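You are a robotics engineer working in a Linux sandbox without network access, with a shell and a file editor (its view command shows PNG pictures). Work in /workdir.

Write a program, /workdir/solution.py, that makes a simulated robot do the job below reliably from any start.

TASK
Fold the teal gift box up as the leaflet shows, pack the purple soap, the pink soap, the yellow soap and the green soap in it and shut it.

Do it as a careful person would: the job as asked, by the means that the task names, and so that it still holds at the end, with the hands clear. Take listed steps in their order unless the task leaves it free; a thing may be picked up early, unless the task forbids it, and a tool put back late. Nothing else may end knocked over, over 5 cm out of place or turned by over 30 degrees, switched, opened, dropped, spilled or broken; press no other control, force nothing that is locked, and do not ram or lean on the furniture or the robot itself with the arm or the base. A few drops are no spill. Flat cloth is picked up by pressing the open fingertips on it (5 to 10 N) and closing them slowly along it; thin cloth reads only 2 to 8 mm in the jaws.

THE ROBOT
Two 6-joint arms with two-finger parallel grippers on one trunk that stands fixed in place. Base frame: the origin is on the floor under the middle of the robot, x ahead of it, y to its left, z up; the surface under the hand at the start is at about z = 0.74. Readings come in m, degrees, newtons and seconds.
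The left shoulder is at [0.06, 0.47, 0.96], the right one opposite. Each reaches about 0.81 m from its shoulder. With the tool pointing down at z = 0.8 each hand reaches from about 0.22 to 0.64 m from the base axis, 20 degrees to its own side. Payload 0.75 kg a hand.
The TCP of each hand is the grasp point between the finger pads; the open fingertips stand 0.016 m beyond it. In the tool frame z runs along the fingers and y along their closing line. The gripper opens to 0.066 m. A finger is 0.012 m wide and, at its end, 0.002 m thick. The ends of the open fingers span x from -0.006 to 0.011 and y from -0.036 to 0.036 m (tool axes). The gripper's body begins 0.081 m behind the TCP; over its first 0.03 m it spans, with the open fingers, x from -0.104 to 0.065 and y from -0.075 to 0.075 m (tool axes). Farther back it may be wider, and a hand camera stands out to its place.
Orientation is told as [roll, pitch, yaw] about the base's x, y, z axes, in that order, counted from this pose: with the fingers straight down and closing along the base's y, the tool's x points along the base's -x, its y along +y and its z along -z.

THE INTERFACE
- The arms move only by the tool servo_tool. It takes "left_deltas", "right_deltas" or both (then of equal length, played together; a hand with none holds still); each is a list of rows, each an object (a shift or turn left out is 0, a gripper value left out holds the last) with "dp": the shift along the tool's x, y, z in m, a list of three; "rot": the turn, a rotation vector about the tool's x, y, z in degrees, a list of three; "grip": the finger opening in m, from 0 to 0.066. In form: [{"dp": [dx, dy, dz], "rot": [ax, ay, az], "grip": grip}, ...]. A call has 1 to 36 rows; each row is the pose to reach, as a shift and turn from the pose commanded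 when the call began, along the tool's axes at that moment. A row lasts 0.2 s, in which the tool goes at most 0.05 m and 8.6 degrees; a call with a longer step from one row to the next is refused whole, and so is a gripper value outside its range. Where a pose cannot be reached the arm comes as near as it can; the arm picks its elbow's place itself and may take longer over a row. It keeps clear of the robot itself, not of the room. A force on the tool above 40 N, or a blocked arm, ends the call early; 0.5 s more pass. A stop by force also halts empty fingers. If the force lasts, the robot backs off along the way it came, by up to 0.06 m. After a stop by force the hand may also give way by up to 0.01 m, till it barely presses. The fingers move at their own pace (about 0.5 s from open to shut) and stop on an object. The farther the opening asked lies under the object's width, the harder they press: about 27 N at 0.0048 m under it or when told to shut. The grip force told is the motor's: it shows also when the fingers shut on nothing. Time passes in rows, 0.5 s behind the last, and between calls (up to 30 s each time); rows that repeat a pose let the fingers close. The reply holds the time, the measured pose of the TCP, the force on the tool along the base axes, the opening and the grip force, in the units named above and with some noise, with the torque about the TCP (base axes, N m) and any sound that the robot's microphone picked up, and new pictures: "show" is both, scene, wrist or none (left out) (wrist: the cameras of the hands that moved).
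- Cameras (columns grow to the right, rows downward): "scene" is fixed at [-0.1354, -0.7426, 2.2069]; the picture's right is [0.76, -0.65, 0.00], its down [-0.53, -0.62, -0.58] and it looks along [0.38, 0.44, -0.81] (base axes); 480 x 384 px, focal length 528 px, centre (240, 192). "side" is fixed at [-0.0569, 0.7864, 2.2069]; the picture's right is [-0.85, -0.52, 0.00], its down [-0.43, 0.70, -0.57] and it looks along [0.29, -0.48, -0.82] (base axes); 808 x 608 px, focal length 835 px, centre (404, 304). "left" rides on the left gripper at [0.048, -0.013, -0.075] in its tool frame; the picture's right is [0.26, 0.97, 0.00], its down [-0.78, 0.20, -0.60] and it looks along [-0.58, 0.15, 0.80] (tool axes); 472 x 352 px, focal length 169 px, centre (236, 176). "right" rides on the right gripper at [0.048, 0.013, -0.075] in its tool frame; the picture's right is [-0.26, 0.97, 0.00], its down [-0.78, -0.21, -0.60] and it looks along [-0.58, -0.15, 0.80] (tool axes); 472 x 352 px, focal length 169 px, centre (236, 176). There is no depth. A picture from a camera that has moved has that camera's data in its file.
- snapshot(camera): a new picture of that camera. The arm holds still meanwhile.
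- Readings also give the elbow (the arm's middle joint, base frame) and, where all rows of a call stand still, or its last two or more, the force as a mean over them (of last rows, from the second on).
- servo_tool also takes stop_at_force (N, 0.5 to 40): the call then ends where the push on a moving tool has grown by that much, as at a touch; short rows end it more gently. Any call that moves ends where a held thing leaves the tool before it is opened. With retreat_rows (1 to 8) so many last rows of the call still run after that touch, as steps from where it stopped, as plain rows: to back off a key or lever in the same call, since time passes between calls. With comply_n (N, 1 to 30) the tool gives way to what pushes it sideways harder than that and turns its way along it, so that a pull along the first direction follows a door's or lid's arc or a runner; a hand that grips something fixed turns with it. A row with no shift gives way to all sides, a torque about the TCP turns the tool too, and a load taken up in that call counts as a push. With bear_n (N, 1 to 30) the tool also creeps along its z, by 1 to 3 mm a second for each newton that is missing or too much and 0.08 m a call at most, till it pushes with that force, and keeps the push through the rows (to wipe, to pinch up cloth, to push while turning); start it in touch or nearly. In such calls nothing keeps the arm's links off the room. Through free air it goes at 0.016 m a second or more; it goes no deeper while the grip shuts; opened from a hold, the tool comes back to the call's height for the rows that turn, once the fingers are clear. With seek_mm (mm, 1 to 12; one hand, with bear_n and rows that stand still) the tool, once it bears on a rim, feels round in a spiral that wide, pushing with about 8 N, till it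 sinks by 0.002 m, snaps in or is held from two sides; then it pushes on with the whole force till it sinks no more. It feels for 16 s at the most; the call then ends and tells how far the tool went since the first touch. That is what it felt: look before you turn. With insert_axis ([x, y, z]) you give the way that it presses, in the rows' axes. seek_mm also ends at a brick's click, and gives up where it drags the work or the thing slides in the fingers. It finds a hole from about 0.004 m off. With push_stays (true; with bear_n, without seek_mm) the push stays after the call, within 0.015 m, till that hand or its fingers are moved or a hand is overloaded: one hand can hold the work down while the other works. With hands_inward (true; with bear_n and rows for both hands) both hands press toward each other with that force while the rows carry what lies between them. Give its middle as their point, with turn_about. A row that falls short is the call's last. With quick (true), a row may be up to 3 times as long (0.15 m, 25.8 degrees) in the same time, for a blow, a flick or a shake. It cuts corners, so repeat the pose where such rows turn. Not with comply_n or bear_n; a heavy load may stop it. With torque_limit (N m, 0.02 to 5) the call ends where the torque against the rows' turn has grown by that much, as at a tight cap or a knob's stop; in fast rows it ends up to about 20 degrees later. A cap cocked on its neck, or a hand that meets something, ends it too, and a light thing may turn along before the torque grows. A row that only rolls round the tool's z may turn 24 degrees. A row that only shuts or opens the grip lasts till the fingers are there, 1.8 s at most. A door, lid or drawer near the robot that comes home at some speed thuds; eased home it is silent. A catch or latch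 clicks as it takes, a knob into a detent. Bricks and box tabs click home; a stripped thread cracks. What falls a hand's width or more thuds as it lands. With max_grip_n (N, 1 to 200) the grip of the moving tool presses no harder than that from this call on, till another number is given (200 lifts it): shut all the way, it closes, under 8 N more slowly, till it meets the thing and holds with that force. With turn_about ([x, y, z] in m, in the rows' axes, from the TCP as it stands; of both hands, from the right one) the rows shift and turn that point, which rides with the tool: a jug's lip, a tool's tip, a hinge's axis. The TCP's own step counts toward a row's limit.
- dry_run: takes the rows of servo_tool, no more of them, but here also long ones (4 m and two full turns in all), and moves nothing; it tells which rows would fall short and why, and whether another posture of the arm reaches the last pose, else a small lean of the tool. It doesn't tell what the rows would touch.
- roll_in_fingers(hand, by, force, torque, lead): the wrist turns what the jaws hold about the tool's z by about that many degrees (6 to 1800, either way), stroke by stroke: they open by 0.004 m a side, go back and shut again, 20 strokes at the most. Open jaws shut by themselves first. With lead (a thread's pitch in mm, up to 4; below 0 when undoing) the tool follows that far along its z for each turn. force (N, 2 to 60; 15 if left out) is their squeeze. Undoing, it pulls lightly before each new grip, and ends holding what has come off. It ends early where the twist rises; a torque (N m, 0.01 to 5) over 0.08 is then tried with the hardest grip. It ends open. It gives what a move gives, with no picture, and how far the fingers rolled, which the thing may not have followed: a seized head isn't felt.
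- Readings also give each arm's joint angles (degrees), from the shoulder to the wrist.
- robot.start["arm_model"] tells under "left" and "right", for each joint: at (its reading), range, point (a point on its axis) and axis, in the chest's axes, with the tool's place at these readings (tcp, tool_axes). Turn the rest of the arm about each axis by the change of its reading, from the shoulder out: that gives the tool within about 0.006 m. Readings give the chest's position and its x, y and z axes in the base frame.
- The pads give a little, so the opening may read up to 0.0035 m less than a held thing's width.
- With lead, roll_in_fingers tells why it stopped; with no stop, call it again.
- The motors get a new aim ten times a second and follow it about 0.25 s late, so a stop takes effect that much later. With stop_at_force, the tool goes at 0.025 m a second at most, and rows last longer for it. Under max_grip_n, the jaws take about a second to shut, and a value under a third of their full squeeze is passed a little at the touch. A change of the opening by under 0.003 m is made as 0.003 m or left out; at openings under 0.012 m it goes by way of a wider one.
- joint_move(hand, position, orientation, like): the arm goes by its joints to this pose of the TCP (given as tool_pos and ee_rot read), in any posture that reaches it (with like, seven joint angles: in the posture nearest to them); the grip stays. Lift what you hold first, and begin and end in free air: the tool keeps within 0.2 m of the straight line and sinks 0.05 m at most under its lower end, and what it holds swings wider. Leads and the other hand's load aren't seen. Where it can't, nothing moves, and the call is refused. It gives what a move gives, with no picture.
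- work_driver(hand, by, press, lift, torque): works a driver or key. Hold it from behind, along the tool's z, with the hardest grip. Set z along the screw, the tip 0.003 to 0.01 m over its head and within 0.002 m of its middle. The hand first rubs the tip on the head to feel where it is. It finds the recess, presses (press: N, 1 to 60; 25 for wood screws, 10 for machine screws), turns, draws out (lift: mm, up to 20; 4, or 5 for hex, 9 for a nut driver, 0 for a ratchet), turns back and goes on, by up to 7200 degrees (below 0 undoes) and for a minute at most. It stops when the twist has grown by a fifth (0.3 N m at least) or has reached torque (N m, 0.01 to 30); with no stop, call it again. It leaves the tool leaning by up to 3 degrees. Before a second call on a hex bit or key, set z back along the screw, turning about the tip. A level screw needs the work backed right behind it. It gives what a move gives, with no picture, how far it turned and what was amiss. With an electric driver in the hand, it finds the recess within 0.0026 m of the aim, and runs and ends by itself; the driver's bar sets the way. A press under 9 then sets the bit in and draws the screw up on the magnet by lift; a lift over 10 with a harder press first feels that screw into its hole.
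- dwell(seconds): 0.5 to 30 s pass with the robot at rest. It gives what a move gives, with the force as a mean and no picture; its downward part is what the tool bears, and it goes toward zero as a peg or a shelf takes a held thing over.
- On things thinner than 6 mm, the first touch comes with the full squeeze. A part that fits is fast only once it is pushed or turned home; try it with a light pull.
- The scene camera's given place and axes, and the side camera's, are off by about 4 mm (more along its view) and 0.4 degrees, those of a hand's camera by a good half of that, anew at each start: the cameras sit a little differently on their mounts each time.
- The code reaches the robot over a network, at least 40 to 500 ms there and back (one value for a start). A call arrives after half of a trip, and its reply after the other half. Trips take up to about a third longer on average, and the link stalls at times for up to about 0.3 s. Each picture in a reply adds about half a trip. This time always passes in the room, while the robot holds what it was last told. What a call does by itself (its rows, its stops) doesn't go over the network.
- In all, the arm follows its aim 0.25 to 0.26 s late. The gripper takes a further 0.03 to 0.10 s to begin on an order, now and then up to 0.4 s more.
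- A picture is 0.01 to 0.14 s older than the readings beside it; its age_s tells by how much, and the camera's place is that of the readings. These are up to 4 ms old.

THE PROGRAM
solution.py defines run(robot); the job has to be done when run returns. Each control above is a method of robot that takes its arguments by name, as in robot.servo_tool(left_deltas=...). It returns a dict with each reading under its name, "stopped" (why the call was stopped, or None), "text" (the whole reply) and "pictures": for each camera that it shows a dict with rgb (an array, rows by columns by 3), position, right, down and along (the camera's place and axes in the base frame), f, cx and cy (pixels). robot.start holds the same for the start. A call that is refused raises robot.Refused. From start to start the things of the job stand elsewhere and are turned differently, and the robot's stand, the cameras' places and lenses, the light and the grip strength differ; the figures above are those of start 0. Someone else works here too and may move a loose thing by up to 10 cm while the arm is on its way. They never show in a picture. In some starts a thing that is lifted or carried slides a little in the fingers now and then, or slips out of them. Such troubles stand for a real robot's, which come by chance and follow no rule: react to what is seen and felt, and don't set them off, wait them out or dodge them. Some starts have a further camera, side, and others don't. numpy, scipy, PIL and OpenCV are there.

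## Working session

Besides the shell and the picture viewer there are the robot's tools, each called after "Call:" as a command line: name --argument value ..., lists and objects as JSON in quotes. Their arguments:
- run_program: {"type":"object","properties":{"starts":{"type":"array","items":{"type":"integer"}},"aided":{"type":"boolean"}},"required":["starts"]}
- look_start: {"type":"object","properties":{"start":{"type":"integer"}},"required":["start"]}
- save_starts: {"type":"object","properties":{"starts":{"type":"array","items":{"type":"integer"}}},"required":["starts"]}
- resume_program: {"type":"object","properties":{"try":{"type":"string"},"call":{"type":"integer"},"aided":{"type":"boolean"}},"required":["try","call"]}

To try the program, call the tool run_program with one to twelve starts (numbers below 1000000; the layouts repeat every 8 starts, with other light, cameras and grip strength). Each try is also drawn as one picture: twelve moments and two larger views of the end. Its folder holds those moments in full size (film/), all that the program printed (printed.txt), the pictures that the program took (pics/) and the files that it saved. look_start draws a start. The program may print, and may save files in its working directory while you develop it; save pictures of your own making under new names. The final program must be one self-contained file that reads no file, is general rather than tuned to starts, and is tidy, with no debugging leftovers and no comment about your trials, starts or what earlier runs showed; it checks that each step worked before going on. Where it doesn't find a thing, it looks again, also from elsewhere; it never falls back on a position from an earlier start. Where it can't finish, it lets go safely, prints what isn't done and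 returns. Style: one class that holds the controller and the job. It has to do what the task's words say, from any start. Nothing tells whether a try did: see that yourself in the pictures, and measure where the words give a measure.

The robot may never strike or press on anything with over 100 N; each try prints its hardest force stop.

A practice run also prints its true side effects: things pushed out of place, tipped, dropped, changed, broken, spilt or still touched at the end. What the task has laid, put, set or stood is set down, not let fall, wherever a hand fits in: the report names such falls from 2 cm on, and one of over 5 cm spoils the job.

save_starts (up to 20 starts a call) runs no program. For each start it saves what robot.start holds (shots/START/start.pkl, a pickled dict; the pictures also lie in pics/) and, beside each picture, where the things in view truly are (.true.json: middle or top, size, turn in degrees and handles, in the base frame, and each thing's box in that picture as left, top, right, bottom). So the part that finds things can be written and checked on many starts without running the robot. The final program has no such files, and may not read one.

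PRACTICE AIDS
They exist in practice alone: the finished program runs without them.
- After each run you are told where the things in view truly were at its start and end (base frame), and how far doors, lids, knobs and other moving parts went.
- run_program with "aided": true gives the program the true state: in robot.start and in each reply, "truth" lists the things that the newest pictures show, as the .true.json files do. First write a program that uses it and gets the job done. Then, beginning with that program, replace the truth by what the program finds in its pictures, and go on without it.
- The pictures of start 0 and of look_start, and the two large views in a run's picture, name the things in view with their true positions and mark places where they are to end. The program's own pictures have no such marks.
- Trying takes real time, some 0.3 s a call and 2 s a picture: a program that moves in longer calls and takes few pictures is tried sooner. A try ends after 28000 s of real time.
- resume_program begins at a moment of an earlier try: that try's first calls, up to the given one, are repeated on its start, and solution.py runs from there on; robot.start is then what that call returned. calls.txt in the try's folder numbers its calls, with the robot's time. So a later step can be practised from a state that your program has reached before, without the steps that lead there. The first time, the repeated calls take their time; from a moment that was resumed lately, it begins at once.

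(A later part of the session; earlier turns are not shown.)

```bash
cd /workdir; cat dev/p2_cal.py
```

```text
    # ---- cameras ----

    @staticmethod
    def nominal_mount(hand):
        sign = SIGN[hand]
        return (np.array([0.0474, -sign * 0.0127, -0.0746]),
                np.array([[sign * 0.2565, 0.9665, 0.0], [-0.7755, sign * 0.2058, -0.5968],
                          [-0.5768, sign * 0.1531, 0.8024]]))

    def shot(self, camera, reply=None):
        """A picture with what is needed to place its camera."""
        picture = (reply or self.call("snapshot", camera=camera))["pictures"][camera]
        shot = {"camera": camera, "rgb": picture["rgb"], "f": picture["f"],
                "centre": np.array([picture["cx"], picture["cy"]], float),
                "position": np.array(picture["position"]),
                "axes": np.array([picture["right"], picture["down"], picture["along"]])}
        if camera in HANDS:
            shot["joints"] = self.read_joints(camera)
            shot["width"] = self.reading[camera + "_gripper_width"]
        return self.balanced(shot)

    def balanced(self, shot):
        """The shot without its camera's brightness and colour cast, as its first view of the table shows them.
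        Overexposed red is restored as wood would have it."""
        camera = shot["camera"]
        red, green, blue = cv2.split(np.float32(shot["rgb"]))
        restored = (red > 245) * (green + np.minimum(0.75 * (green - blue), 0.19 * green))
        shot = dict(shot, rgb=cv2.merge([np.maximum(red, restored), green, blue]), overexposed=red > 245)
        if camera not in self.gain:
            table = from_above(shot, np.arange(0.3, 0.6, 0.005), np.arange(-0.45, 0.45, 0.005), self.box[2])
            wood = table[self.colours(table)[1] > 0.05]
            if len(wood) > 500:
                self.gain[camera] = WOOD / np.median(wood, 0)
        return dict(shot, rgb=np.float32(shot["rgb"] * self.gain.get(camera, 1)))

    def tool_view(self, shot, mount):
        position, axes = self.nominal_mount(shot["camera"])
        return dict(shot, position=position + mount[:3] / 1000, axes=axes @ from_vector(np.radians(mount[3:])).T)

    def view(self, shot, offset=None, error=None):
        """The shot with its camera where it truly was; error is a further shift (mm) and turn (degrees)."""
        hand = shot["camera"]
        position, axes = shot["position"], shot["axes"]
        if hand in HANDS:
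            local = self.tool_view(shot, self.mount[hand])
            at, tool = self.links(hand, shot["joints"] + (self.offset[hand] if offset is None else offset))[:2]
            position, axes = at + tool @ local["position"], local["axes"] @ tool.T
        if error is not None:
            position, axes = position + error[:3] / 1000, axes @ from_vector(np.radians(error[3:])).T
        return dict(shot, position=position, axes=axes)

    def calibrate_mount(self, hand, shots):
        """Find how the hand camera sits on its mount from the outline of the open fingers."""
        points, along, inside = [], [], []
        for sign in (1, -1):
            for (start, end), count in zip(FINGER_EDGES, (24, 4, 20, 6)):
                flip, jaw = np.array([1, sign, 1]), shots[0]["width"] / 2 * Y
                points += [(start + part * (end - start) + jaw) * flip for part in np.linspace(0, 1, count)]
                along += [(end - start) * flip * 0.01] * count
                inside += [(np.array([0, 0.006, min(-0.01, start[2] - 0.005)]) + jaw) * flip] * count
        points, along, inside = np.array(points), np.array(along), np.array(inside)

        def outline(mount):
            view = self.tool_view(shots[0], mount)
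            pixels = project(view, points)
            normals = (project(view, points + along) - pixels) @ [[0, 1], [-1, 0]]
            normals *= np.sign(((pixels - project(view, inside)) * normals).sum(1))[:, None]
            return pixels, normals / np.linalg.norm(normals, axis=1)[:, None]

        mount = np.zeros(6)
        for reach in (16, 10, 5, 3, 2):
            pixels, normals = outline(mount)
            offsets = np.arange(-reach - 3, reach + 3.01, 0.25)
            found = []
            for shot in shots:
                light = profiles(shot["rgb"] @ np.float32([0.3, 0.59, 0.11]), pixels, normals, offsets)
                rise = np.nan_to_num(light[:, 16:-8] - light[:, 8:-16]) * (light[:, :-24] < 90)
                height, place = peaks(rise, offsets[12:-12])
                found.append((pixels + place[:, None] * normals, height > 20))

            def residuals(trial):
                at, across = outline(trial)
                gaps = [((target - at) * across).sum(1)[good] for target, good in found]
                return np.r_[soften(np.concatenate(gaps) / 0.5, max(reach / 3, 1)), trial / [2, 2, 2, 0.25, 0.25, 0.25]]

            mount = least_squares(residuals, mount).x
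        self.mount[hand] = mount

    # ---- the flat blank ----

    @staticmethod
    def colours(rgb):
        """How teal and how much like bare wood each pixel is."""
        red, green, blue = np.moveaxis(rgb.astype(np.float32), 2, 0)
        total = red + green + blue + 30
        teal = (np.minimum(green, blue) - red - 1.5 * np.maximum(green - blue - 0.04 * total, 0)) / total
        return teal, np.minimum((red - blue) / total, (red - 70) / 300)

    @staticmethod
    def blank_distance():
        """Signed distance to the flat blank's outline on a 1 mm grid about the box frame's origin."""
        mask = cv2.morphologyEx((BLANK > 0).astype(np.uint8), cv2.MORPH_CLOSE, np.ones((5, 5), np.uint8))
        return (cv2.distanceTransform(1 - mask, cv2.DIST_L2, 5) - cv2.distanceTransform(mask, cv2.DIST_L2, 5)) / 1000

    def find_blank(self, shots):
        """The blank's rough place: where it covers the most teal and the least wood in the fixed cameras."""
        cell, score = 0.004, 0
        xs, ys = np.arange(0, 0.9, cell), np.arange(-0.6, 0.6, cell)
        for shot in shots:
            teal, wood = self.colours(from_above(shot, xs, ys, self.box[2]))
            score = score + (teal > 0.06).astype(np.float32) - (wood > 0.08)
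        distance = self.blank_distance()
        local = np.stack(np.meshgrid(*[np.arange(-75, 76) * cell] * 2, indexing="ij"), -1)
        best = (-np.inf, None)
        for yaw in range(-90, 91, 2):
            index = np.round(local @ turn(Z, yaw)[:2, :2] * 1000 + 500).astype(int)
            gap = distance[index[..., 0], index[..., 1]]
            pattern = ((gap < 0) - 1.0 * ((gap >= 0) & (gap < 0.015))).astype(np.float32)
            match = cv2.filter2D(score, -1, pattern, borderType=cv2.BORDER_CONSTANT) / (gap < 0).sum()
            if match.max() > best[0]:
                row, column = np.unravel_index(match.argmax(), match.shape)
                best = (match.max(), np.array([xs[row], ys[column], self.box[2], yaw]))
        return best[1] if best[0] > 0.35 else None

    def rough_offsets(self, hand, shots):
        """Joint offsets that lay the border between teal and wood roughly on the blank's outline."""
        distance = self.blank_distance()
        axes, origin = self.box_frame()
        borders = []
        for shot in shots:
            teal, wood = self.colours(shot["rgb"])
            near_wood = cv2.dilate((wood > 0.08).astype(np.uint8), np.ones((5, 5), np.uint8)) > 0
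            pixels = np.argwhere((teal > 0.06) & near_wood)[::8, ::-1] + 0.5
            spots = on_level(self.view(shot), pixels, origin[2] + CARD)
            borders.append(pixels[np.linalg.norm(spots - origin, axis=1) < 0.33])

        def residuals(offset, scale):
            gaps = []
            for shot, pixels in zip(shots, borders):
                local = (on_level(self.view(shot, offset), pixels, origin[2] + CARD) - origin) @ axes
                gaps.append(map_coordinates(distance, local[:, :2].T * 1000 + 500, order=1, mode="nearest"))
            return np.r_[soften(np.concatenate(gaps) / 0.01, scale), offset / [1, 1, 1, 3, 3, 3]]

        for scale in (3, 1, 0.4):
            self.offset[hand] = least_squares(residuals, self.offset[hand], args=(scale,)).x

    # ---- following the box as it is folded ----

    def votes(self, shots):
        """For each shot its view, and a thinned-out set of its teal (+1) and wood (-1) pixels."""
        samples = []
        for shot in shots:
            teal, wood = self.colours(cv2.resize(shot["rgb"], None, fx=0.2, fy=0.2, interpolation=cv2.INTER_AREA))
            vote = (teal > 0.06).astype(float) - (wood > 0.08)
            samples.append((self.view(shot), np.argwhere(vote)[:, ::-1] * 5 + 2.5, vote[vote != 0]))
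        return samples

    @staticmethod
    def votes_covered(samples, box, folds):
        panels = placed_panels(box, folds)
        return np.concatenate([vote[covered(view, pixels, panels)] for view, pixels, vote in samples])

    def agreement(self, samples):
        """Near 1 where the model lies on teal, less where it lies on wood."""
        votes = self.votes_covered(samples, self.box, self.folds)
        return votes.sum() / (len(votes) + 20)

    def search_box(self, samples, boxes, guesses):
        """From the best of these places and each guess at some creases, move the
        model till it covers the most teal and the least wood."""
        unsure = list(guesses[0])

        def score(values):
            return self.votes_covered(samples, values[:4], {**self.folds, **dict(zip(unsure, values[4:]))}).sum()

        def climb(values):
            best = score(values)
            for size in (8, 4, 2, 1, 2, 1):
                moved = True
                while moved:
                    moved = False
                    for step in np.vstack([steps, -steps]) * size:
                        trial = values + step
                        value = score(trial) if np.all(trial[4:] > -5) else best
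                        if value > best + 2 * size:
                            best, values, moved = value, trial, True
            return values

        steps = np.delete(np.diag([0.002, 0.002, 0, 1.0] + [3.0] * len(unsure)), 2, 0)
        starts = [max((np.r_[box, [guess[name] for name in unsure]] for box in boxes), key=score) for guess in guesses]
        ends = [climb(start) for start in starts]
        values = ends[np.argmax([score(end) - 5 * rank for rank, end in enumerate(ends)])]
        self.box = values[:4]
        self.folds.update(zip(unsure, values[4:]))

    def rim_edges(self, view, panels, reach):
        """The rim points that are seen against the table: panel, point, pixel where it is, edge normal."""
        index, local, outward = RIMS
        rotations, shifts = panels[0][index], panels[1][index]
        above = np.einsum("ni,ni->n", rotations[..., 2], view["position"] - shifts) > CARD / 2
        local = local + CARD * above[:, None] * Z

        def seen(points):
            return project(view, np.einsum("nij,nj->ni", rotations, points) + shifts)
        pixels = seen(local)
        normals = (seen(local + np.cross(outward, Z) * 0.001) - pixels) @ [[0, 1], [-1, 0]]
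        normals *= np.sign(((seen(local + outward * 0.001) - pixels) * normals).sum(1))[:, None]
        normals /= np.linalg.norm(normals, axis=1)[:, None] + 1e-12
        strip = np.maximum(((seen(local * [1, 1, 0] + CARD * ~above[:, None] * Z) - pixels) * normals).sum(1), 0)
        beyond = pixels + (strip[:, None] + 3) * normals
        free = ~covered(view, beyond, panels) & ~covered(view, beyond + reach * normals, panels)
        free &= covered(view, pixels - 2.5 * normals, panels)
        offsets = np.arange(-reach - 4, reach + 4.01, 0.5)
        teal = np.nan_to_num(profiles(self.colours(view["rgb"])[0], pixels, normals, offsets))
        red = np.nan_to_num(profiles(view["rgb"][..., 0], beyond, normals, offsets))
        fall = (teal[:, 6:-10] - teal[:, 10:-6]) * (teal[:, 2:-14] > 0.05) * (red[:, 10:-6] > 80)
        height, place = peaks(fall, offsets[8:-8])
        good = free & (height > 0.05)
        return index[good], local[good], (pixels + place[:, None] * normals)[good], normals[good]

    def fit_box(self, shots, unsure, spread, reaches):
        """Fit the box, its creases and the arms' joint offsets to its outline in hand pictures,
        and keep the angles of the unsure creases."""
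        loose = {name: 10.0 if name in unsure else 4.0 for name, angle in self.folds.items() if angle or name in unsure}
        count = 16 + len(loose)
        spread = np.r_[spread["offset"], spread["offset"], spread["box"], list(loose.values()),
                       np.tile(spread["camera"], len(shots))]
        start = np.r_[self.calibrated["left"], self.calibrated["right"], self.box,
                      [self.folds[name] for name in loose], np.zeros(6 * len(shots))]
        used = [np.r_[6 * HANDS.index(shot["camera"]) + np.arange(6), 12:count, count + 6 * number + np.arange(6)]
                for number, shot in enumerate(shots)]

        def scene(own, shot):
            folds = {**self.folds, **dict(zip(loose, own[10:]))}
            return self.view(shot, own[:6], own[-6:]), placed_panels(own[6:10], folds)

        def gaps(own, shot, edges):
            (view, (rotations, shifts)), (index, local, pixels, normals) = scene(own, shot), edges
            points = np.einsum("nij,nj->ni", rotations[index], local) + shifts[index]
            return ((project(view, points) - pixels) * normals).sum(1)

        values = np.r_[self.offset["left"], self.offset["right"], start[12:]]
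        for reach in reaches:
            found = [self.rim_edges(*scene(values[part], shot), reach) for part, shot in zip(used, shots)]
            for _ in range(3):
                normal, slope = np.diag(spread ** -2.0), (values - start) / spread ** 2
                for part, shot, edges in zip(used, shots, found):
                    gap = gaps(values[part], shot, edges)
                    jacobian = np.stack([(gaps(values[part] + nudge, shot, edges) - gap) / nudge.max()
                                         for nudge in np.diag(spread[part]) * 1e-3], 1)
                    weight = 1 / (1 + (gap / (reach / 4)) ** 2)
                    normal[np.ix_(part, part)] += jacobian.T @ (jacobian * weight[:, None])
                    slope[part] += jacobian.T @ (gap * weight)
                values = values - np.linalg.solve(normal, slope)
        for shot, part in zip(shots, used):
            self.offset[shot["camera"]] = values[part[:6]]
        self.box = values[12:16]
        self.folds.update((name, angle) for name, angle in zip(loose, values[16:]) if name in unsure)
        self.report_sd = dict(zip(loose, np.sqrt(np.diag(np.linalg.inv(normal)))[16:]))

    def look(self, *guesses, helpers=(), earlier=()):
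        """Find the box from where the hands are. Each guess holds angles that the same few creases may have."""
        guesses = guesses or ({},)
        shots = [*earlier, *(self.shot(hand) for hand in HANDS)]
        samples, last = self.votes(shots + [self.shot(camera) for camera in helpers]), self.box
        self.search_box(samples, [last], guesses)
        if self.agreement(samples) < 0.8:
            shifts, yaws = np.arange(-0.12, 0.121, 0.03), range(-40, 41, 20)
            self.search_box(samples, [last + [x, y, 0, yaw] for x in shifts for y in shifts for yaw in yaws], guesses)
        if self.agreement(samples) < 0.6:
            self.box = last
            raise Trouble("the box is not seen")
        self.report_fit = self.agreement(samples)
        self.fit_box(shots, list(guesses[0]), LOOK_SPREAD, (8, 4, 2))
        for hand in HANDS:
            self.rebase(hand)
        return shots

    def inspect(self, *guesses):
        """Find the box from above; failing that, from the sides and with the help of the fixed cameras."""
        for pose, helpers in ((self.over_box, ()), (self.over_side, self.fixed), (self.over_box, self.fixed)):
            if self.attempt(self.rise_to, pose):
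                with suppress(Trouble):
                    return self.look(*guesses, helpers=helpers)
        raise Trouble("the box is not seen")

    def look_closer(self, shots, guesses):
        """Add a view from straight above, which shows the flaps that these shots have edge-on."""
        self.rise_to(self.over_middle)
        self.look(*guesses, earlier=shots)
        self.rise_to(self.over_box)

    def approach(self, goals, height=None):
        """Hover over the goals that a function gives, find the box from there, and go down to them."""
        for _ in range(3):
            self.travel({hand: self.raised(goal, height) for hand, goal in goals().items()}, height, hold=2)
            last = self.box
            self.look()
            if self.stands_at(last):
                self.travel(goals(), height)
                return
            self.rise_to(self.over_box)
        raise Trouble("the box does not stay where it is")

    # ---- the table and the soaps ----

    def find_edge(self, shots):
        """The x at which the wood begins, beside the box."""
        xs, found = np.arange(0.19, 0.32, 0.001), []
        for shot in shots:
            ys = SIGN[shot["camera"]] * np.arange(0.2, 0.36, 0.005)
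            wood = self.colours(from_above(self.view(shot), xs, ys, self.box[2]))[1]
            height, place = peaks(np.median(wood[6:] - wood[:-6], 1)[None], xs[3:-3])
            found += list(place[height > 0.03])
        if not found:
            raise Trouble("the table's edge is not seen")
        return np.mean(found)

    def soap_votes(self, view, name):
        """+1 where a view has that soap's colour, -1 where it has another, and less where that tells little."""
        hue, saturation, value = cv2.split(cv2.cvtColor(np.float32(view["rgb"] / WOOD[0]), cv2.COLOR_RGB2HSV))
        low, high = SOAP_HUES[name]
        coloured = (saturation > 0.2) & (value > 0.3)
        own = (coloured | (saturation * value > 0.13)) & ((hue - low) % 360 < high - low)
        if name == "yellow":  # it is richer or lighter than the wood
            rich = view["rgb"][..., 2] < 0.6 * view["rgb"][..., 1]
            own &= rich & (value > 0.5) | coloured & (hue > 44) & (value > 0.95)
        doubt = np.ones_like(value)
        for rotation, shift, (parent, *_, outline) in zip(*placed_panels(self.box, self.folds), PANELS.values()):
            if parent:  # a wall may hide the soap
                doubt[silhouette(view, outline @ rotation.T[:2] + shift)] = 0.25
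        doubt[view["overexposed"]] = 0.1
        print_like = (name == "green") & (value < 0.62)  # the lid's print in the shade
        return np.where(own, 1 - 0.75 * print_like, -doubt * coloured)

    @staticmethod
    def fit_soap(samples, level):
        """The place at which a soap's outline covers most of its colour in these views and their votes,
        and the largest share of the outline that has the colour."""
        spots = np.vstack([on_level(view, np.argwhere(vote == 1)[:, ::-1] + 0.5, level + 0.014)[:, :2]
                           for view, vote in samples])
        counts, xs, ys = np.histogram2d(*spots.T, [np.arange(0.2, 0.8, 0.01), np.arange(-0.6, 0.6, 0.01)])
        counts = cv2.GaussianBlur(counts, (0, 0), 2.5)
        row, column = np.unravel_index(counts.argmax(), counts.shape)
        corners = SOAP * [[x, y, z] for x in (-0.5, 0.5) for y in (-0.5, 0.5) for z in (0, 1)]

        def inside(place):
            return [vote[silhouette(view, corners @ turn(Z, place[3]).T + place[:3])] for view, vote in samples]

        def score(place):
            return sum(votes.sum() for votes in inside(place))

        shifts = np.arange(-0.015, 0.03, 0.01)
        place = max((np.array([xs[row] + x, ys[column] + y, level, yaw])
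                     for x in shifts for y in shifts for yaw in range(-90, 90, 15)), key=score)
        steps = np.diag([0.001, 0.001, 0, 1.5])[[0, 1, 3]]
        for size in (8, 4, 4, 2, 2, 1, 1, 0.5):
            for step in steps * size:
                trials = place + np.arange(-2, 3)[:, None] * step
                scores = np.array([score(trial) for trial in trials])
                place = trials[scores == scores.max()].mean(0)
        place[3] = (place[3] + 90) % 180 - 90
        return place, max(votes.clip(0).sum() / (len(votes) + 30) for votes in inside(place))

    def find_soap(self, name, shots, packed=False):
        """Note where the soap is seen in these shots, and tell whether it is seen at all."""
        samples = [(view, self.soap_votes(view, name)) for view in map(self.view, shots)]
        place, share = self.fit_soap(samples, self.box[2] + CARD * packed)
        self.report_soap = share
        seen = share > (0.15 if packed else 0.25)
        if seen:
            self.soaps[name] = np.r_[place[:2], self.box[2], place[3]]
        return seen

    def find_soaps(self, names):
        """Look for these soaps over both sides of the table, then over the box, then with the fixed cameras."""
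        for pose, cameras in ((self.over_side, HANDS), (self.over_box, HANDS),
                              (self.over_box, self.fixed), (self.over_side, self.fixed)):
            self.rise_to(pose)
            shots = [self.shot(camera) for camera in cameras]
            names = [name for name in names if not self.find_soap(name, shots)]
            if not names:
                return
        raise Trouble("the %s soap is not seen" % names[0])

    def survey(self):
        """Find the flat blank and the table's edge, and calibrate arms and hand cameras on the blank."""
        self.both(lambda hand: [self.over_side(hand)], hold=2, free=True)
        box = self.find_blank([self.shot(camera) for camera in self.fixed])
        beside = [self.shot(hand) for hand in HANDS]
        if box is None:
            self.both(lambda hand: [self.over_box(hand)], hold=2, free=True)
            box = self.find_blank([self.view(self.shot(camera)) for camera in self.fixed + HANDS])
        if box is None:
            raise Trouble("the flat box is not seen")
        self.box, shots = box, []
        self.report("rough", self.box)
        frame = np.array([max(box[0], 0.39), 0.5 * box[1], box[2], 0])
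        poses = [partial(self.pose, tip=tip, yaw=yaw, lean=lean, toward=toward, frame=frame)
                 for tip, yaw, lean, toward in SURVEY]
        for pose in poses + [self.over_box]:
            reply = self.both(lambda hand: [pose(hand)], hold=2, show="wrist", free=True)
            shots += [self.shot(hand, reply) for hand in HANDS]
        for hand in HANDS:
            own = [shot for shot in shots if shot["camera"] == hand]
            self.calibrate_mount(hand, own)
            self.rough_offsets(hand, own)
        self.fit_box(shots, (), SURVEY_SPREAD, (10, 6, 3, 2))
        self.report("fit", self.box)
        for hand in HANDS:
            self.rebase(hand)
        if min(self.agreement([sample]) for sample in self.votes(shots)) < 0.8:
            raise Trouble("the pictures of the flat box do not agree")
        self.calibrated = dict(self.offset)
        self.edge = self.find_edge(beside)
        self.report("edge", self.edge)

    def report(self, *items):
        pass
```

```bash
cd /workdir; cat /tmp/c.py; python3 /tmp/c.py 80 2>&1 | tail -45; cat dev/dbg.py
```

```text
import sys; a=sys.argv; sys.argv=['x']; __name__='lg'; exec(open('/workdir/dev/sec.py').read())
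import builtins,re
rows=[]
for f in sorted(glob.glob('/workdir/runs/*/log.pkl')):
    run=f.split('/')[-2]
    if int(run[:3])<int(a[1]): continue
    try: s=load(run); out=open(f.replace('log.pkl','out.txt')).read()
    except Exception as e: continue
    ns=[int(x) for x in re.findall(r'^(\d+) roll \|',out,re.M)]
    if not ns: continue
    def st(n):
        at(s,n); F=s.folds; return '%2.0f %2.0f|%3.0f %3.0f|f%2.0f t%2.0f i%2.0f'%tuple(F[k] for k in('left side','right side','left front ear','right front ear','front','top','inner'))
    at(s,ns[0]-1); t=s.folds['top']; tp=(s.tip('left',1)*1000).round(); tr=(s.tip('right')*1000).round()
    rows.append((t,run[:12].ljust(12),st(ns[0]-2),' > ',st(ns[0]-1),tp,tr,' > ',st(ns[1])))
for r in sorted(rows,key=lambda r:r[0]): builtins.print(*r[1:])
090_start34  75 88| 84  84|f42 t 1 i-0  >  76 88| 98 112|f92 t33 i38 [-28.  53.  57.] [ 24. 110.   4.]  >  78 82| 98 106|f92 t30 i64
080_start13  76 88| 84  85|f35 t 0 i-0  >  76 88| 98 112|f92 t34 i37 [-28.  52.  58.] [ 27. 110.   6.]  >  78 83| 97 106|f92 t29 i66
102_start105 76 88| 84  85|f36 t 0 i-0  >  76 88| 98 113|f92 t34 i34 [-29.  50.  58.] [ 26. 112.   8.]  >  78 82| 98 106|f92 t30 i64
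108_start123 76 88| 85  84|f42 t-0 i 0  >  77 88| 98 112|f92 t34 i40 [-29.  50.  56.] [ 26. 110.   7.]  >  78 82| 97 104|f92 t31 i65
090_start37  77 88| 81  85|f36 t 1 i 0  >  77 88| 98 113|f92 t34 i41 [-27.  53.  56.] [ 27. 110.   7.]  >  78 83| 97 105|f92 t31 i66
082_start19  76 88| 84  85|f35 t 0 i 0  >  77 88| 99 112|f92 t37 i30 [-30.  49.  58.] [ 27. 111.   8.]  >  78 82| 98 107|f92 t32 i62
086_start32  76 88| 84  84|f36 t 1 i-0  >  77 88| 99 112|f92 t37 i29 [-28.  48.  58.] [ 27. 112.   9.]  >  78 82| 98 106|f92 t33 i61
102_start107 76 88| 85  84|f35 t-0 i-1  >  77 88| 98 107|f92 t38 i32 [-27.  49.  58.] [ 26. 112.   9.]  >  79 83| 98 105|f92 t33 i63
102_start103 77 88| 85  83|f38 t-0 i-0  >  77 88| 99 111|f92 t38 i30 [-32.  50.  58.] [ 25. 110.   8.]  >  79 82| 98 105|f92 t34 i60
102_start39  77 88| 84  85|f37 t-0 i-1  >  77 88| 99 115|f92 t38 i28 [-29.  50.  58.] [ 25. 111.   6.]  >  78 82| 98 107|f92 t34 i59
080_start9   77 89| 85  84|f36 t 0 i-0  >  77 88| 99 110|f92 t38 i29 [-28.  54.  58.] [ 25. 111.   5.]  >  79 83| 98 107|f92 t35 i61
082_start18  77 88| 85  84|f35 t-0 i-1  >  77 88| 99 111|f92 t39 i29 [-30.  51.  58.] [ 27. 110.   6.]  >  79 83| 98 106|f92 t36 i59
082_start17  77 88| 84  85|f37 t-0 i-1  >  77 88| 99 112|f92 t40 i30 [-28.  51.  57.] [ 27. 111.   7.]  >  79 82| 98 104|f92 t36 i59
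102_start100 77 88| 84  85|f38 t 1 i-0  >  77 88| 99 111|f92 t40 i30 [-29.  49.  58.] [ 26. 110.   8.]  >  79 82| 99 105|f92 t38 i58
080_start14  78 88| 84  85|f39 t 1 i 0  >  79 88|100 114|f92 t46 i22 [-29.  53.  56.] [ 24. 110.   6.]  >  81 82|100 104|f92 t46 i49
080_start11  78 88| 85  84|f37 t 1 i-0  >  79 88|100 108|f92 t48 i19 [-28.  52.  58.] [ 27. 111.   6.]  >  81 82|100 106|f92 t46 i49
097_start39  79 88| 84  84|f36 t-0 i-1  >  79 88|100 107|f91 t48 i17 [-26.  51.  58.] [ 27. 111.   5.]  >  81 82|100 105|f92 t47 i47
082_start20  78 88| 84  86|f35 t-0 i-0  >  79 88|100 113|f92 t49 i20 [-33.  52.  57.] [ 25. 110.   6.]  >  81 82|100 105|f92 t47 i48
082_start24  79 88| 85  83|f37 t-0 i-1  >  79 88|100 110|f92 t49 i15 [-28.  52.  57.] [ 25. 112.   7.]  >  81 83|100 107|f92 t48 i47
097_start44  78 88| 85  85|f35 t 1 i 0  >  79 88|100 111|f92 t49 i18 [-32.  50.  58.] [ 27. 110.   8.]  >  81 82|100 105|f92 t49 i46
080_start15  79 88| 85  85|f35 t-0 i-1  >  79 88|100 108|f92 t49 i12 [-31.  53.  57.] [ 27. 111.   5.]  >  80 82|100 106|f92 t47 i45
102_start100 78 88| 85  84|f40 t 0 i 0  >  79 88|100 109|f92 t50 i17 [-25.  49.  57.] [ 27. 111.   7.]  >  81 82|100 103|f92 t45 i50
082_start23  79 88| 85  85|f35 t 0 i 0  >  79 88|100 109|f92 t50 i15 [-27.  51.  58.] [ 27. 111.   6.]  >  82 82|100 105|f92 t50 i45
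082_start22  78 88| 84  85|f35 t 1 i-0  >  80 88|101 113|f92 t50 i19 [-29.  51.  56.] [ 27. 111.   7.]  >  81 82|100 106|f92 t48 i46
080_start12  78 88| 84  84|f41 t 1 i-0  >  80 88|101 111|f92 t51 i18 [-31.  52.  56.] [ 24. 109.   6.]  >  81 83|101 105|f92 t51 i42
102_start42  78 88| 85  84|f35 t-0 i-1  >  80 88|101 107|f92 t52 i17 [-30.  52.  57.] [ 26. 110.   8.]  >  82 82|100 105|f92 t51 i45
080_start16  80 88| 84  85|f35 t-0 i-1  >  80 88|100 102|f91 t53 i14 [-24.  51.  58.] [ 26. 112.  10.]  >  82 82|100 104|f92 t52 i40
082_start21  79 88| 84  85|f44 t 1 i-0  >  80 88|101 107|f92 t55 i15 [-29.  52.  56.] [ 28. 110.   6.]  >  83 83|101 103|f92 t56 i38
080_start10  79 88| 85  85|f37 t-0 i-1  >  81 88|101 108|f92 t55 i15 [-27.  52.  56.] [ 28. 110.   6.]  >  82 83|101 104|f92 t54 i40
102_start106 81 88| 82  85|f44 t-0 i-0  >  81 88|101 111|f92 t56 i12 [-31.  55.  56.] [ 22. 110.   4.]  >  82 83|101 104|f92 t55 i39
097_start42  80 89| 84  84|f36 t-0 i-0  >  81 89|100  98|f91 t59 i12 [-29.  52.  55.] [ 26. 110.   9.]  >  83 83|101 103|f92 t57 i36

import pickle, base64, traceback, time
np.set_printoptions(precision=4,suppress=True,linewidth=220)
SHORT={'left side':'left side','right side':'right side','front wall':'front','wall top':'top','inner wall':'inner','back wall':'back','lid':'lid','lid flap':'tuck','left lid wing':'left wing','right lid wing':'right wing'}
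def ab(n): return ''.join(w[0] for w in n.split()) if ' ' in n else n
class Dev(BoxPacker):
    def boot(s,state=None):
        s.log=[]; s.looks=[]; s.shots=[]; s.n=0; s.truth={}
        if state:
            d=pickle.loads(base64.b64decode(state)); s.__dict__.update(d)
            s.reading=dict(s.reading,**{k:v for k,v in s.robot.start.items()})
            s.robot.start['pictures']=dict.fromkeys(d.get('cams',('scene',)))
            if 'fixed' not in d: s.fixed=tuple(c for c in s.robot.start['pictures'] if c not in HANDS)
            if 'calibrated' not in d: s.calibrated=dict(s.offset)
            if not hasattr(s,'gain'): s.gain=dict.fromkeys(('left','right','scene','side'),1.0)
            if not hasattr(s,'adrift'): s.adrift=set()
            if not hasattr(s,'looks'): s.looks=[]
            if 'goal' not in d:
                s.goal={}; [s.rebase(h) for h in HANDS]
        s.note(s.robot.start)
    def note(s,r):
        for t in r.get('truth') or []:
            n=t['name'].replace('teal gift box ',''); s.truth[SHORT.get(n,n)]=dict(t,n=s.n)
    def call(s,control,**a):
        r=super().call(control,**a); s.n+=1; s.note(r)
        s.log.append(dict(n=s.n,r={k:v for k,v in r.items() if k!='pictures'},offset=dict(s.offset),aim=dict(s.aim),heading=dict(s.heading),box=s.box.copy(),folds=dict(s.folds)))
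        for l in r['text'].split('\n'):
            if any(w in l for w in('reach','sound','clear','click','short','hear','stopped')): print('  >',s.n,l[:160])
        return r
    def report(s,*a):
        if s.dry: return
        if len(a)==1 and s.truth: s.tr(a[0])
        else: print(s.n,*a)
    def play(s,tracks,**k):
        st={h:(s.aim[h]+s.offset[h],s.grip[h]) for h in HANDS}; worst={}
        for i in range(0,len(next(iter(tracks.values()))),1):
            for h,t in tracks.items(): st[h]=(t[i][0]+s.offset[h],t[i][1])
            if s.dry:
                for n,v in clearances(s,st,tracks if k.get('free') and i>2 else ()).items(): worst[n]=min(worst.get(n,1),v)
        bad={n:round(v*1000) for n,v in worst.items() if v<(.022 if 'j6' in n else .015 if 'table' in n else .012)}
        bad,s.lastbad={n:v for n,v in bad.items() if v<s.lastbad.get(n,99)-1},bad
        if bad: print('  !! call',s.n+1,traceback.extract_stack()[-3].name,traceback.extract_stack()[-4].name,bad)
        return super().play(tracks,**k)
    carrier=None; dry=False; shown={}; lastbad={}
    def soap(s,n):
        t=s.truth[n+' soap']; return np.r_[np.array(t['centre'][:2])+s.tdelta[:2],s.box[2],(t['yaw']+180)%180-90]
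    def ck(s,name):
        if s.dry: return
        s.cams=list(s.robot.start['pictures']); d={k:v for k,v in s.__dict__.items() if k not in('robot','log','looks','shots','raw_rgb')}; d['reading']={k:v for k,v in s.reading.items() if k!='pictures'}
        pickle.dump(d,open(f'ck_{name}.pkl','wb')); print('== ck',name,'call',s.n,'t',s.reading['t'])
    def tr(s,tag=''):
        if s.dry: return
        b=s.truth.get('teal gift box'); 
        f=' '.join('%s=%.0f'%(''.join(w[0] for w in n.split()) if ' ' in n else n,t['now']) for n,t in sorted(s.truth.items()) if 'now' in t and t['n']==s.n and abs(t['now']-s.shown.get(n,0))>1.5)
        s.shown={**s.shown,**{n:t['now'] for n,t in s.truth.items() if 'now' in t and t['n']==s.n and abs(t['now']-s.shown.get(n,0))>1.5}}
        print(s.n,tag,'|',f,'|',(b['centre'],b['yaw']+90,b['tilt']) if b and b['n']==s.n else '','| err L',s.err('left'),'R',s.err('right'),'Ft %.1f %.1f'%(s.ft('left'),s.ft('right')))
    def balanced(s,x):
        s.raw_rgb=x['rgb']; return super().balanced(x)
    def shot(s,c,reply=None):
        r=super().shot(c,reply); s.shots.append(dict(r,rgb=s.raw_rgb,overexposed=None,n=s.n,truth=dict(s.truth),box=s.box.copy(),folds=dict(s.folds),offset=dict(s.offset))); return r
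    def look(s,*g,**k):
        if s.dry:
            if g: s.folds.update(g[0])
            return [None]
        b=s.box.copy(); r=super().look(*g,**k)
        e=''
        if s.truth:
            if not hasattr(s,'tdelta'): s.tdelta=s.box-s.tbox(); print('tdelta',s.tdelta)
            e=(s.box-s.tbox()-s.tdelta)*[1000,1000,1000,1]; e[3]=(e[3]+180)%360-180; e='err %s'%e[[0,1,3]].round(1)
        fr=[f.name for f in traceback.extract_stack()]; tag=fr[-2][:3]+':'+fr[-3]
        print(s.n,tag,'a%.2f'%s.report_fit,'mv',((s.box-b)*[1000,1000,1000,1])[[0,1,3]].round().astype(int),e,' '.join('%s=%.0f~%.0f(%s)'%(ab(n),s.folds[n],s.report_sd[n],s.truth.get(n,{}).get('now')) for n in (g[0] if g else ())))
        return r
    def report_second(s,shots,guesses,short):
        if short or not SECOND: return
        keep=s.box.copy(),dict(s.folds),dict(s.offset)
        s.attempt(s.look_closer,shots,guesses)
        s.box,s.folds,s.offset=keep; [s.rebase(h) for h in HANDS]
    def find_soap(s,n,shots,*a):
        if s.dry: return True
        r=super().find_soap(n,shots,*a); t=s.truth.get(n+' soap'); e=''
        if t and r and hasattr(s,'tdelta'):
            e=(s.soaps[n]-s.soap(n))*[1000,1000,0,1]; e[3]=(e[3]+90)%180-90; e='err %s'%e[[0,1,3]].round().astype(int)
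        if a or len(shots)==1 or not r or s.report_soap<.45 or n not in s.told: print(s.n,n,'%.2f'%s.report_soap,s.soaps.get(n),e)
        s.told=s.told|{n}
        return r
    told=set()
    def survey(s):
        if s.dry: return
        super().survey()
        if s.truth: s.tdelta=s.box-s.tbox(); print('tdelta',s.tdelta,'true edge',s.edge-s.tdelta[0])
    def check_grip(s,*a):
        if not s.dry: super().check_grip(*a)
    def ft(s,h):
        q=s.read_joints(h); c=s.solve_joints(h,*s.command[h],q)[0]; at,tool,P,A=s.links(h,q)
        m=np.cross(A[0],at+tool@TIP-P[0]); return (c-q)[0]*STIFFNESS[0]/np.linalg.norm(m)*np.sign(m[0])
    def tbox(s):
        A=[[0,0,0]];B=[s.truth['teal gift box']['centre']]
        T=panel_poses({n:t['now'] for n,t in s.truth.items() if 'now' in t})
        mid={'front ear':.1327,'back ear':.1327}
        for n,t in s.truth.items():
            if n in PANELS and t['n']==s.truth['teal gift box']['n'] and n in('left side','right side','front','back'):
                A.append([*PANELS[n][1],0]);B.append(t['pivot'])
        A=np.array(A)[:,:2];B=np.array(B)[:,:2];a=A-A.mean(0);b=B-B.mean(0)
        yaw=np.degrees(np.arctan2((a[:,0]*b[:,1]-a[:,1]*b[:,0]).sum(),(a*b).sum())) if len(A)>2 else s.truth['teal gift box']['yaw']+90
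        return np.r_[B.mean(0)-turn(Z,yaw)[:2,:2]@A.mean(0),.74,yaw]
    def sync(s):
        if s.dry: return
        if not hasattr(s,'tdelta'): s.tdelta=s.box-s.tbox()
        s.box=s.tbox()+s.tdelta
    def err(s,h):
        return np.round(1000*(s.true_pose(h)[0]-s.goal[h][0])).astype(int)
def job(s,first=0,last=8):
    for i,(n,f) in list(enumerate(s.stages()))[first:last+1]:
        f(); s.ck(str(i+1)); s.done=i+1
import builtins,io
_out=[]
def print(*a):
    t=' '.join(str(x) for x in a); _out.append(t)
    if 'clearances' in globals() or VERBOSE or any(w in t for w in('Trouble','Error','SUMMARY',': the ')) and not t.startswith('  >'): builtins.print(t[-300:] if 'Error' in t else t[:150])
VERBOSE=False
SECOND=False
def run(robot):
    if STATE:
        s=Dev.__new__(Dev); s.robot=robot
    else: s=Dev(robot)
    s.boot(STATE); s.dry='clearances' in globals()
    if s.dry: robot.s=s
    try: main(s)
    except Trouble as t: print('Trouble',t)
    except Exception: print(traceback.format_exc()[-1500:])
    if not s.dry:
        print('SUMMARY done',getattr(s,'done',0),'calls',s.n,' '.join('%s=%.0f'%(ab(n),t['now']) for n,t in sorted(s.truth.items()) if 'now' in t)); open('out.txt','w').write('\n'.join(_out)+'\n')
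    if not s.dry: pickle.dump(dict(shots=s.shots,calibrated=s.calibrated,tdelta=getattr(s,'tdelta',None),log=s.log,offset=s.offset,mount=s.mount,chain=s.chain,lag_data=s.lag_data),open('log.pkl','wb'))
```

```bash
cd /workdir; cat dev/mk.sh dev/from.sh dev/full.py dev/lock1.py dev/final.py dev/probe.py; ls runs | tail -30
```

```text
#!/bin/bash
# usage: mk.sh experiment.py [checkpoint.pkl]
cd /workdir
cat dev/p[0-9]_*.py dev/dbg.py $1 > solution.py
if [ -n "$2" ]; then echo "STATE='$(base64 -w0 $2)'" >> solution.py; python3 -c "import pickle;print('resume at call',pickle.load(open('$2','rb'))['n'])"; else echo "STATE=None" >> solution.py; fi
python3 -m py_compile solution.py
#!/bin/bash
# from.sh RUN K : build for resuming after stage K of that run
cd /workdir; printf "def main(s):\n    job(s,$2,${3:-8})\n" > dev/from.py; dev/mk.sh dev/from.py runs/$1*/ck_$2.pkl
def main(s):
    job(s)
    for _ in range(2):
        s.wait(30); s.shot('left'); s.shot('right'); s.report('later')
def main(s):
    s.attempt(s.lock_front,'left'); s.inspect({"front": 90, "top": 90, "inner": 90}); s.tr('end')
# builds the final program (no reports) as /workdir/solution.py
import glob,re
t=''.join(open(f).read() for f in sorted(glob.glob('/workdir/dev/p[0-9]_*.py')))
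t=t.replace('\n    def report(self, *items):\n        pass\n','')
t=re.sub(r'(?m)^ *self\.report\w*[ (].*\n','',t)
t=re.sub(r'(?m)^.*# dev\n','',t)
t+='\n\ndef run(robot):\n    BoxPacker(robot).work()\n'
open('/workdir/solution.py','w').write(t); compile(t,'solution.py','exec'); print(len(t.split('\n')),'lines', 'report' in t)
def run(robot):
    T={}
    def show(r):
        for t in r.get('truth') or []: T[t['name'].replace('teal gift box ','')]=t
    s=robot.start
    for h in('left','right'): print(s['t'],h,s[h+'_tool_pos'],s[h+'_ee_rot'],s[h+'_gripper_width'],s[h+'_contact_force'],s[h+'_joint angles'])
    print(s.get('stopped')); show(s)
    for c in ('left','right','scene'): show(robot.snapshot(camera=c))
    print({k:t['now'] for k,t in T.items() if 'now' in t and abs(t['now'])>2},T['teal gift box']['centre'],T['teal gift box']['yaw'])
103_start50
103_start51
103_start52
103_start53
103_start54
104_start55
104_start56
104_start57
104_start58
104_start59
104_start60
104_start61
104_start62
105_start123460
105_start200000
105_start234573
105_start311113
105_start345681
105_start422226
105_start456794
105_start533339
105_start644452
105_start755565
105_start866678
105_start977791
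106_start311113
107_start311113
108_start123460
109_start123460
110_start123460
```

```bash
cd /workdir; for f in $(ls -d runs/{080,082,086,090,097,102,108}_*/); do [ -f $f/out.txt ] && echo "$(basename $f | cut -c1-14) $(grep -A2 -m1 'side over' $f/out.txt | grep -v '^  >' | sed -e 's/| (.*//' -e 's/loo.*err \[[^]]*\]//' | tr '\n' ' ' | cut -c1-150)"; done
```

```text
080_start10 95 side over | lfe=2 ls=133  99 ins:fold a0.99 n435 mv [0 2 0] err [-3.1 -0.3 -0. ] ls=68~6(78.9) 102 app:fold_side a0.97 n367 mv [2 0 0] err [-1.   0
080_start11 108 side over | ls=132  112 ins:fold a0.98 n400 mv [-1  2  0] err [-2.6 -2.5  0.2] ls=78~4(77.7) 115 app:fold_side a0.99 n384 mv [0 0 0] err [-2.7 -2.
080_start12 84 side over | ls=132  88 ins:fold a0.99 n432 mv [1 3 0] err [-3.7  2.4  0.1] ls=71~5(78.2) 91 app:fold_side a0.99 n380 mv [ 1 -1  0] err [-2.8  1.3  
080_start13 95 side over | ls=128  99 ins:fold a0.98 n433 mv [1 2 0] err [-2.1  0.9  0.1] ls=71~4(75.6) 102 app:fold_side a0.99 n383 mv [ 1 -1  0] err [-1.1 -0.2 
080_start14 84 side over | ls=132  88 ins:fold a0.98 n431 mv [-1  2  0] err [-3.4  2.1 -0.3] ls=70~5(77.8) 91 app:fold_side a0.97 n387 mv [ 1 -1  0] err [-2.7  0.
080_start15 97 side over | lfe=2 ls=134  101 ins:fold a0.98 n391 mv [-2  2  0] err [-3.2 -0.8  0.1] ls=72~5(79.1) 104 app:fold_side a0.98 n360 mv [1 1 0] err [-1.
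080_start16 115 side over | ls=134  119 ins:fold a0.98 n350 mv [-1  3  0] err [-1.1  0.   0. ] ls=75~4(79.5) 122 app:fold_side a0.99 n322 mv [0 1 0] err [-0.8  0.
080_start9 108 side over | ls=129  112 ins:fold a0.99 n396 mv [-1  2  0] err [-3.2 -1.9  0.2] ls=70~5(76.4) 115 app:fold_side a0.99 n377 mv [1 0 0] err [-1.8 -2.
082_start17 114 side over | front=-4 ls=130  118 ins:fold a0.99 mv [0 2 0] err [-3.2 -1.5 -0.2] ls=71~5(76.8) 121  ls=77~1(76.8) 
082_start18 103 side over | ls=130  107 ins:fold a0.98 mv [0 2 0] err [-3.2 -0.  -0. ] ls=65~6(76.7) 110  ls=75~1(76.7) 
082_start19 92 side over | lfe=5 ls=129  96 ins:fold a0.99 mv [-1  1  0] err [-3.2 -1.4  0.1] ls=71~4(76.2) 99  ls=76~1(76.2) 
082_start20 92 side over | lfe=4 ls=132  96 ins:fold a0.99 mv [0 2 0] err [-3.7  1.1  0.2] ls=70~6(77.8) 99  ls=76~1(77.8) 
082_start21 103 side over |   107 ins:fold a0.98 mv [-1  0  0] err [-2.3 -0.6  0.2] ls=69~5(78.8) 110  ls=77~1(78.8) 
082_start22 92 side over | ls=132  96 ins:fold a0.98 mv [-1  1  0] err [-2.7  0.6  0.1] ls=70~5(78.0) 99  ls=77~1(78.0) 
082_start23 103 side over | lfe=2 ls=133  107 ins:fold a0.99 mv [-4  0  0] err [-4.3 -0.4 -0. ] ls=73~4(78.7) 110  ls=79~1(78.7) 
082_start24 104 side over | lfe=2 ls=133  108 ins:fold a0.98 mv [-2  2  0] err [-3.8 -1.1  0.1] ls=70~5(78.8) 111  ls=78~1(78.8) 
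086_start32 96 side over | ls=129  100 ins:fold a0.99 mv [-1 -1  0] err [-3.1 -0.8 -0.1] ls=69~5(76.1) 103 app:fold_side a0.98 mv [ 1 -1  0] err [-2.4 -1.7  0.1] 
090_start34 95 side over | ls=127  99 ins:fold a0.99 mv [-1  0  0] err [-2.8  0.6 -0.3] ls=64~6(75.0) 102 app:fold_side a0.98 mv [ 1 -1  0] err [-1.7 -0.6  0.1]  
090_start37 95 side over |   99 ins:fold a0.97 mv [-3  0  0] err [-3.   0.2  0.1] ls=68~6(77.0) 102 app:fold_side a0.98 mv [1 0 0] err [-1.9 -0.3  0.2]  
097_start39 97 side over | lfe=2 ls=133  101 ins:fold a0.97 mv [-3  1  0] err [-4.1  0.2 -0.2] ls=69~5(78.6) 101 purple 0.39 [0.426  0.2555 0.7416 1.5   ] err [-2
097_start42 115 side over | lbe=-2 lfe=-2 ls=135  119 ins:fold a0.99 mv [3 3 0] err [-1.8  1.  -0.1] ls=76~3(80.1) 119 purple 0.20 [  0.4215   0.253    0.7386 -34
097_start44 85 side over | lfe=4 ls=132  89 ins:fold a0.98 mv [1 3 0] err [-2.6  0.7  0.2] ls=75~4(77.9) 89 purple 0.29 [ 0.436   0.3245  0.7397 60.    ] err [ 3 
102_start1002 98 side over | ls=130  102 ins:fold a0.98 mv [0 2 0] err [-2.   1.2 -0.2] ls=68~6(76.8) 102 purple 0.37 [  0.4225   0.2793   0.7401 -29.25  ] err [-3 
102_start1008 99 side over | lfe=3 ls=132  103 ins:fold a0.98 mv [ 0  4 -1] err [-2.1  0.8 -0.6] ls=72~5(78.3) 103 purple 0.31 [ 0.396   0.299   0.7415 75.75  ] err
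102_start1036 84 side over | lfe=5 ls=130  88 ins:fold a0.98 mv [-1  0  0] err [-3.8  1.9 -0.1] ls=70~6(76.5) 88 purple 0.34 [ 0.438   0.3328  0.7388 60.375 ] err [
102_start1059 84 side over | lfe=9 ls=128  88 ins:fold a0.98 mv [-1 -1  0] err [-4.5 -2.  -0. ] ls=71~4(75.6) 88 green 0.23 [ 0.409  -0.2425  0.7414  3.75  ]  
102_start1060 139 side over | lbe=-3 lfe=-2 ls=136  143 ins:fold a0.99 mv [-1  3  0] err [-4.   1.2  0.1] ls=74~4(80.4) 143 purple 0.33 [  0.435    0.335    0.7392 
102_start1073 108 side over | ls=129  112 ins:fold a0.98 mv [-1  2  0] err [-4.  -1.5 -0.2] ls=72~10(76.2) 112 green 0.21 [ 0.5495 -0.246   0.7409  3.    ]  
102_start39 100 side over | ls=130  104 ins:fold a0.98 mv [-2  0  0] err [-4.3 -0.2 -0.2] ls=69~6(76.7) 104 purple 0.43 [0.426  0.2578 0.7413 1.5   ] err [-2 11  
102_start42 98 side over | lfe=3 ls=132  102 ins:fold a0.99 mv [0 1 0] err [-3.6 -0.4 -0.1] ls=68~6(78.0) 102 purple 0.33 [ 0.413   0.262   0.7396 12.    ] err [-
108_start12346 85 side over | lfe=6 ls=128  89 ins:fold a0.98 mv [0 3 0] err [-2.7  3.4 -0.6] ls=73~4(75.6) 89 purple 0.26 [  0.4343   0.345    0.7396 -68.25  ] err 
```

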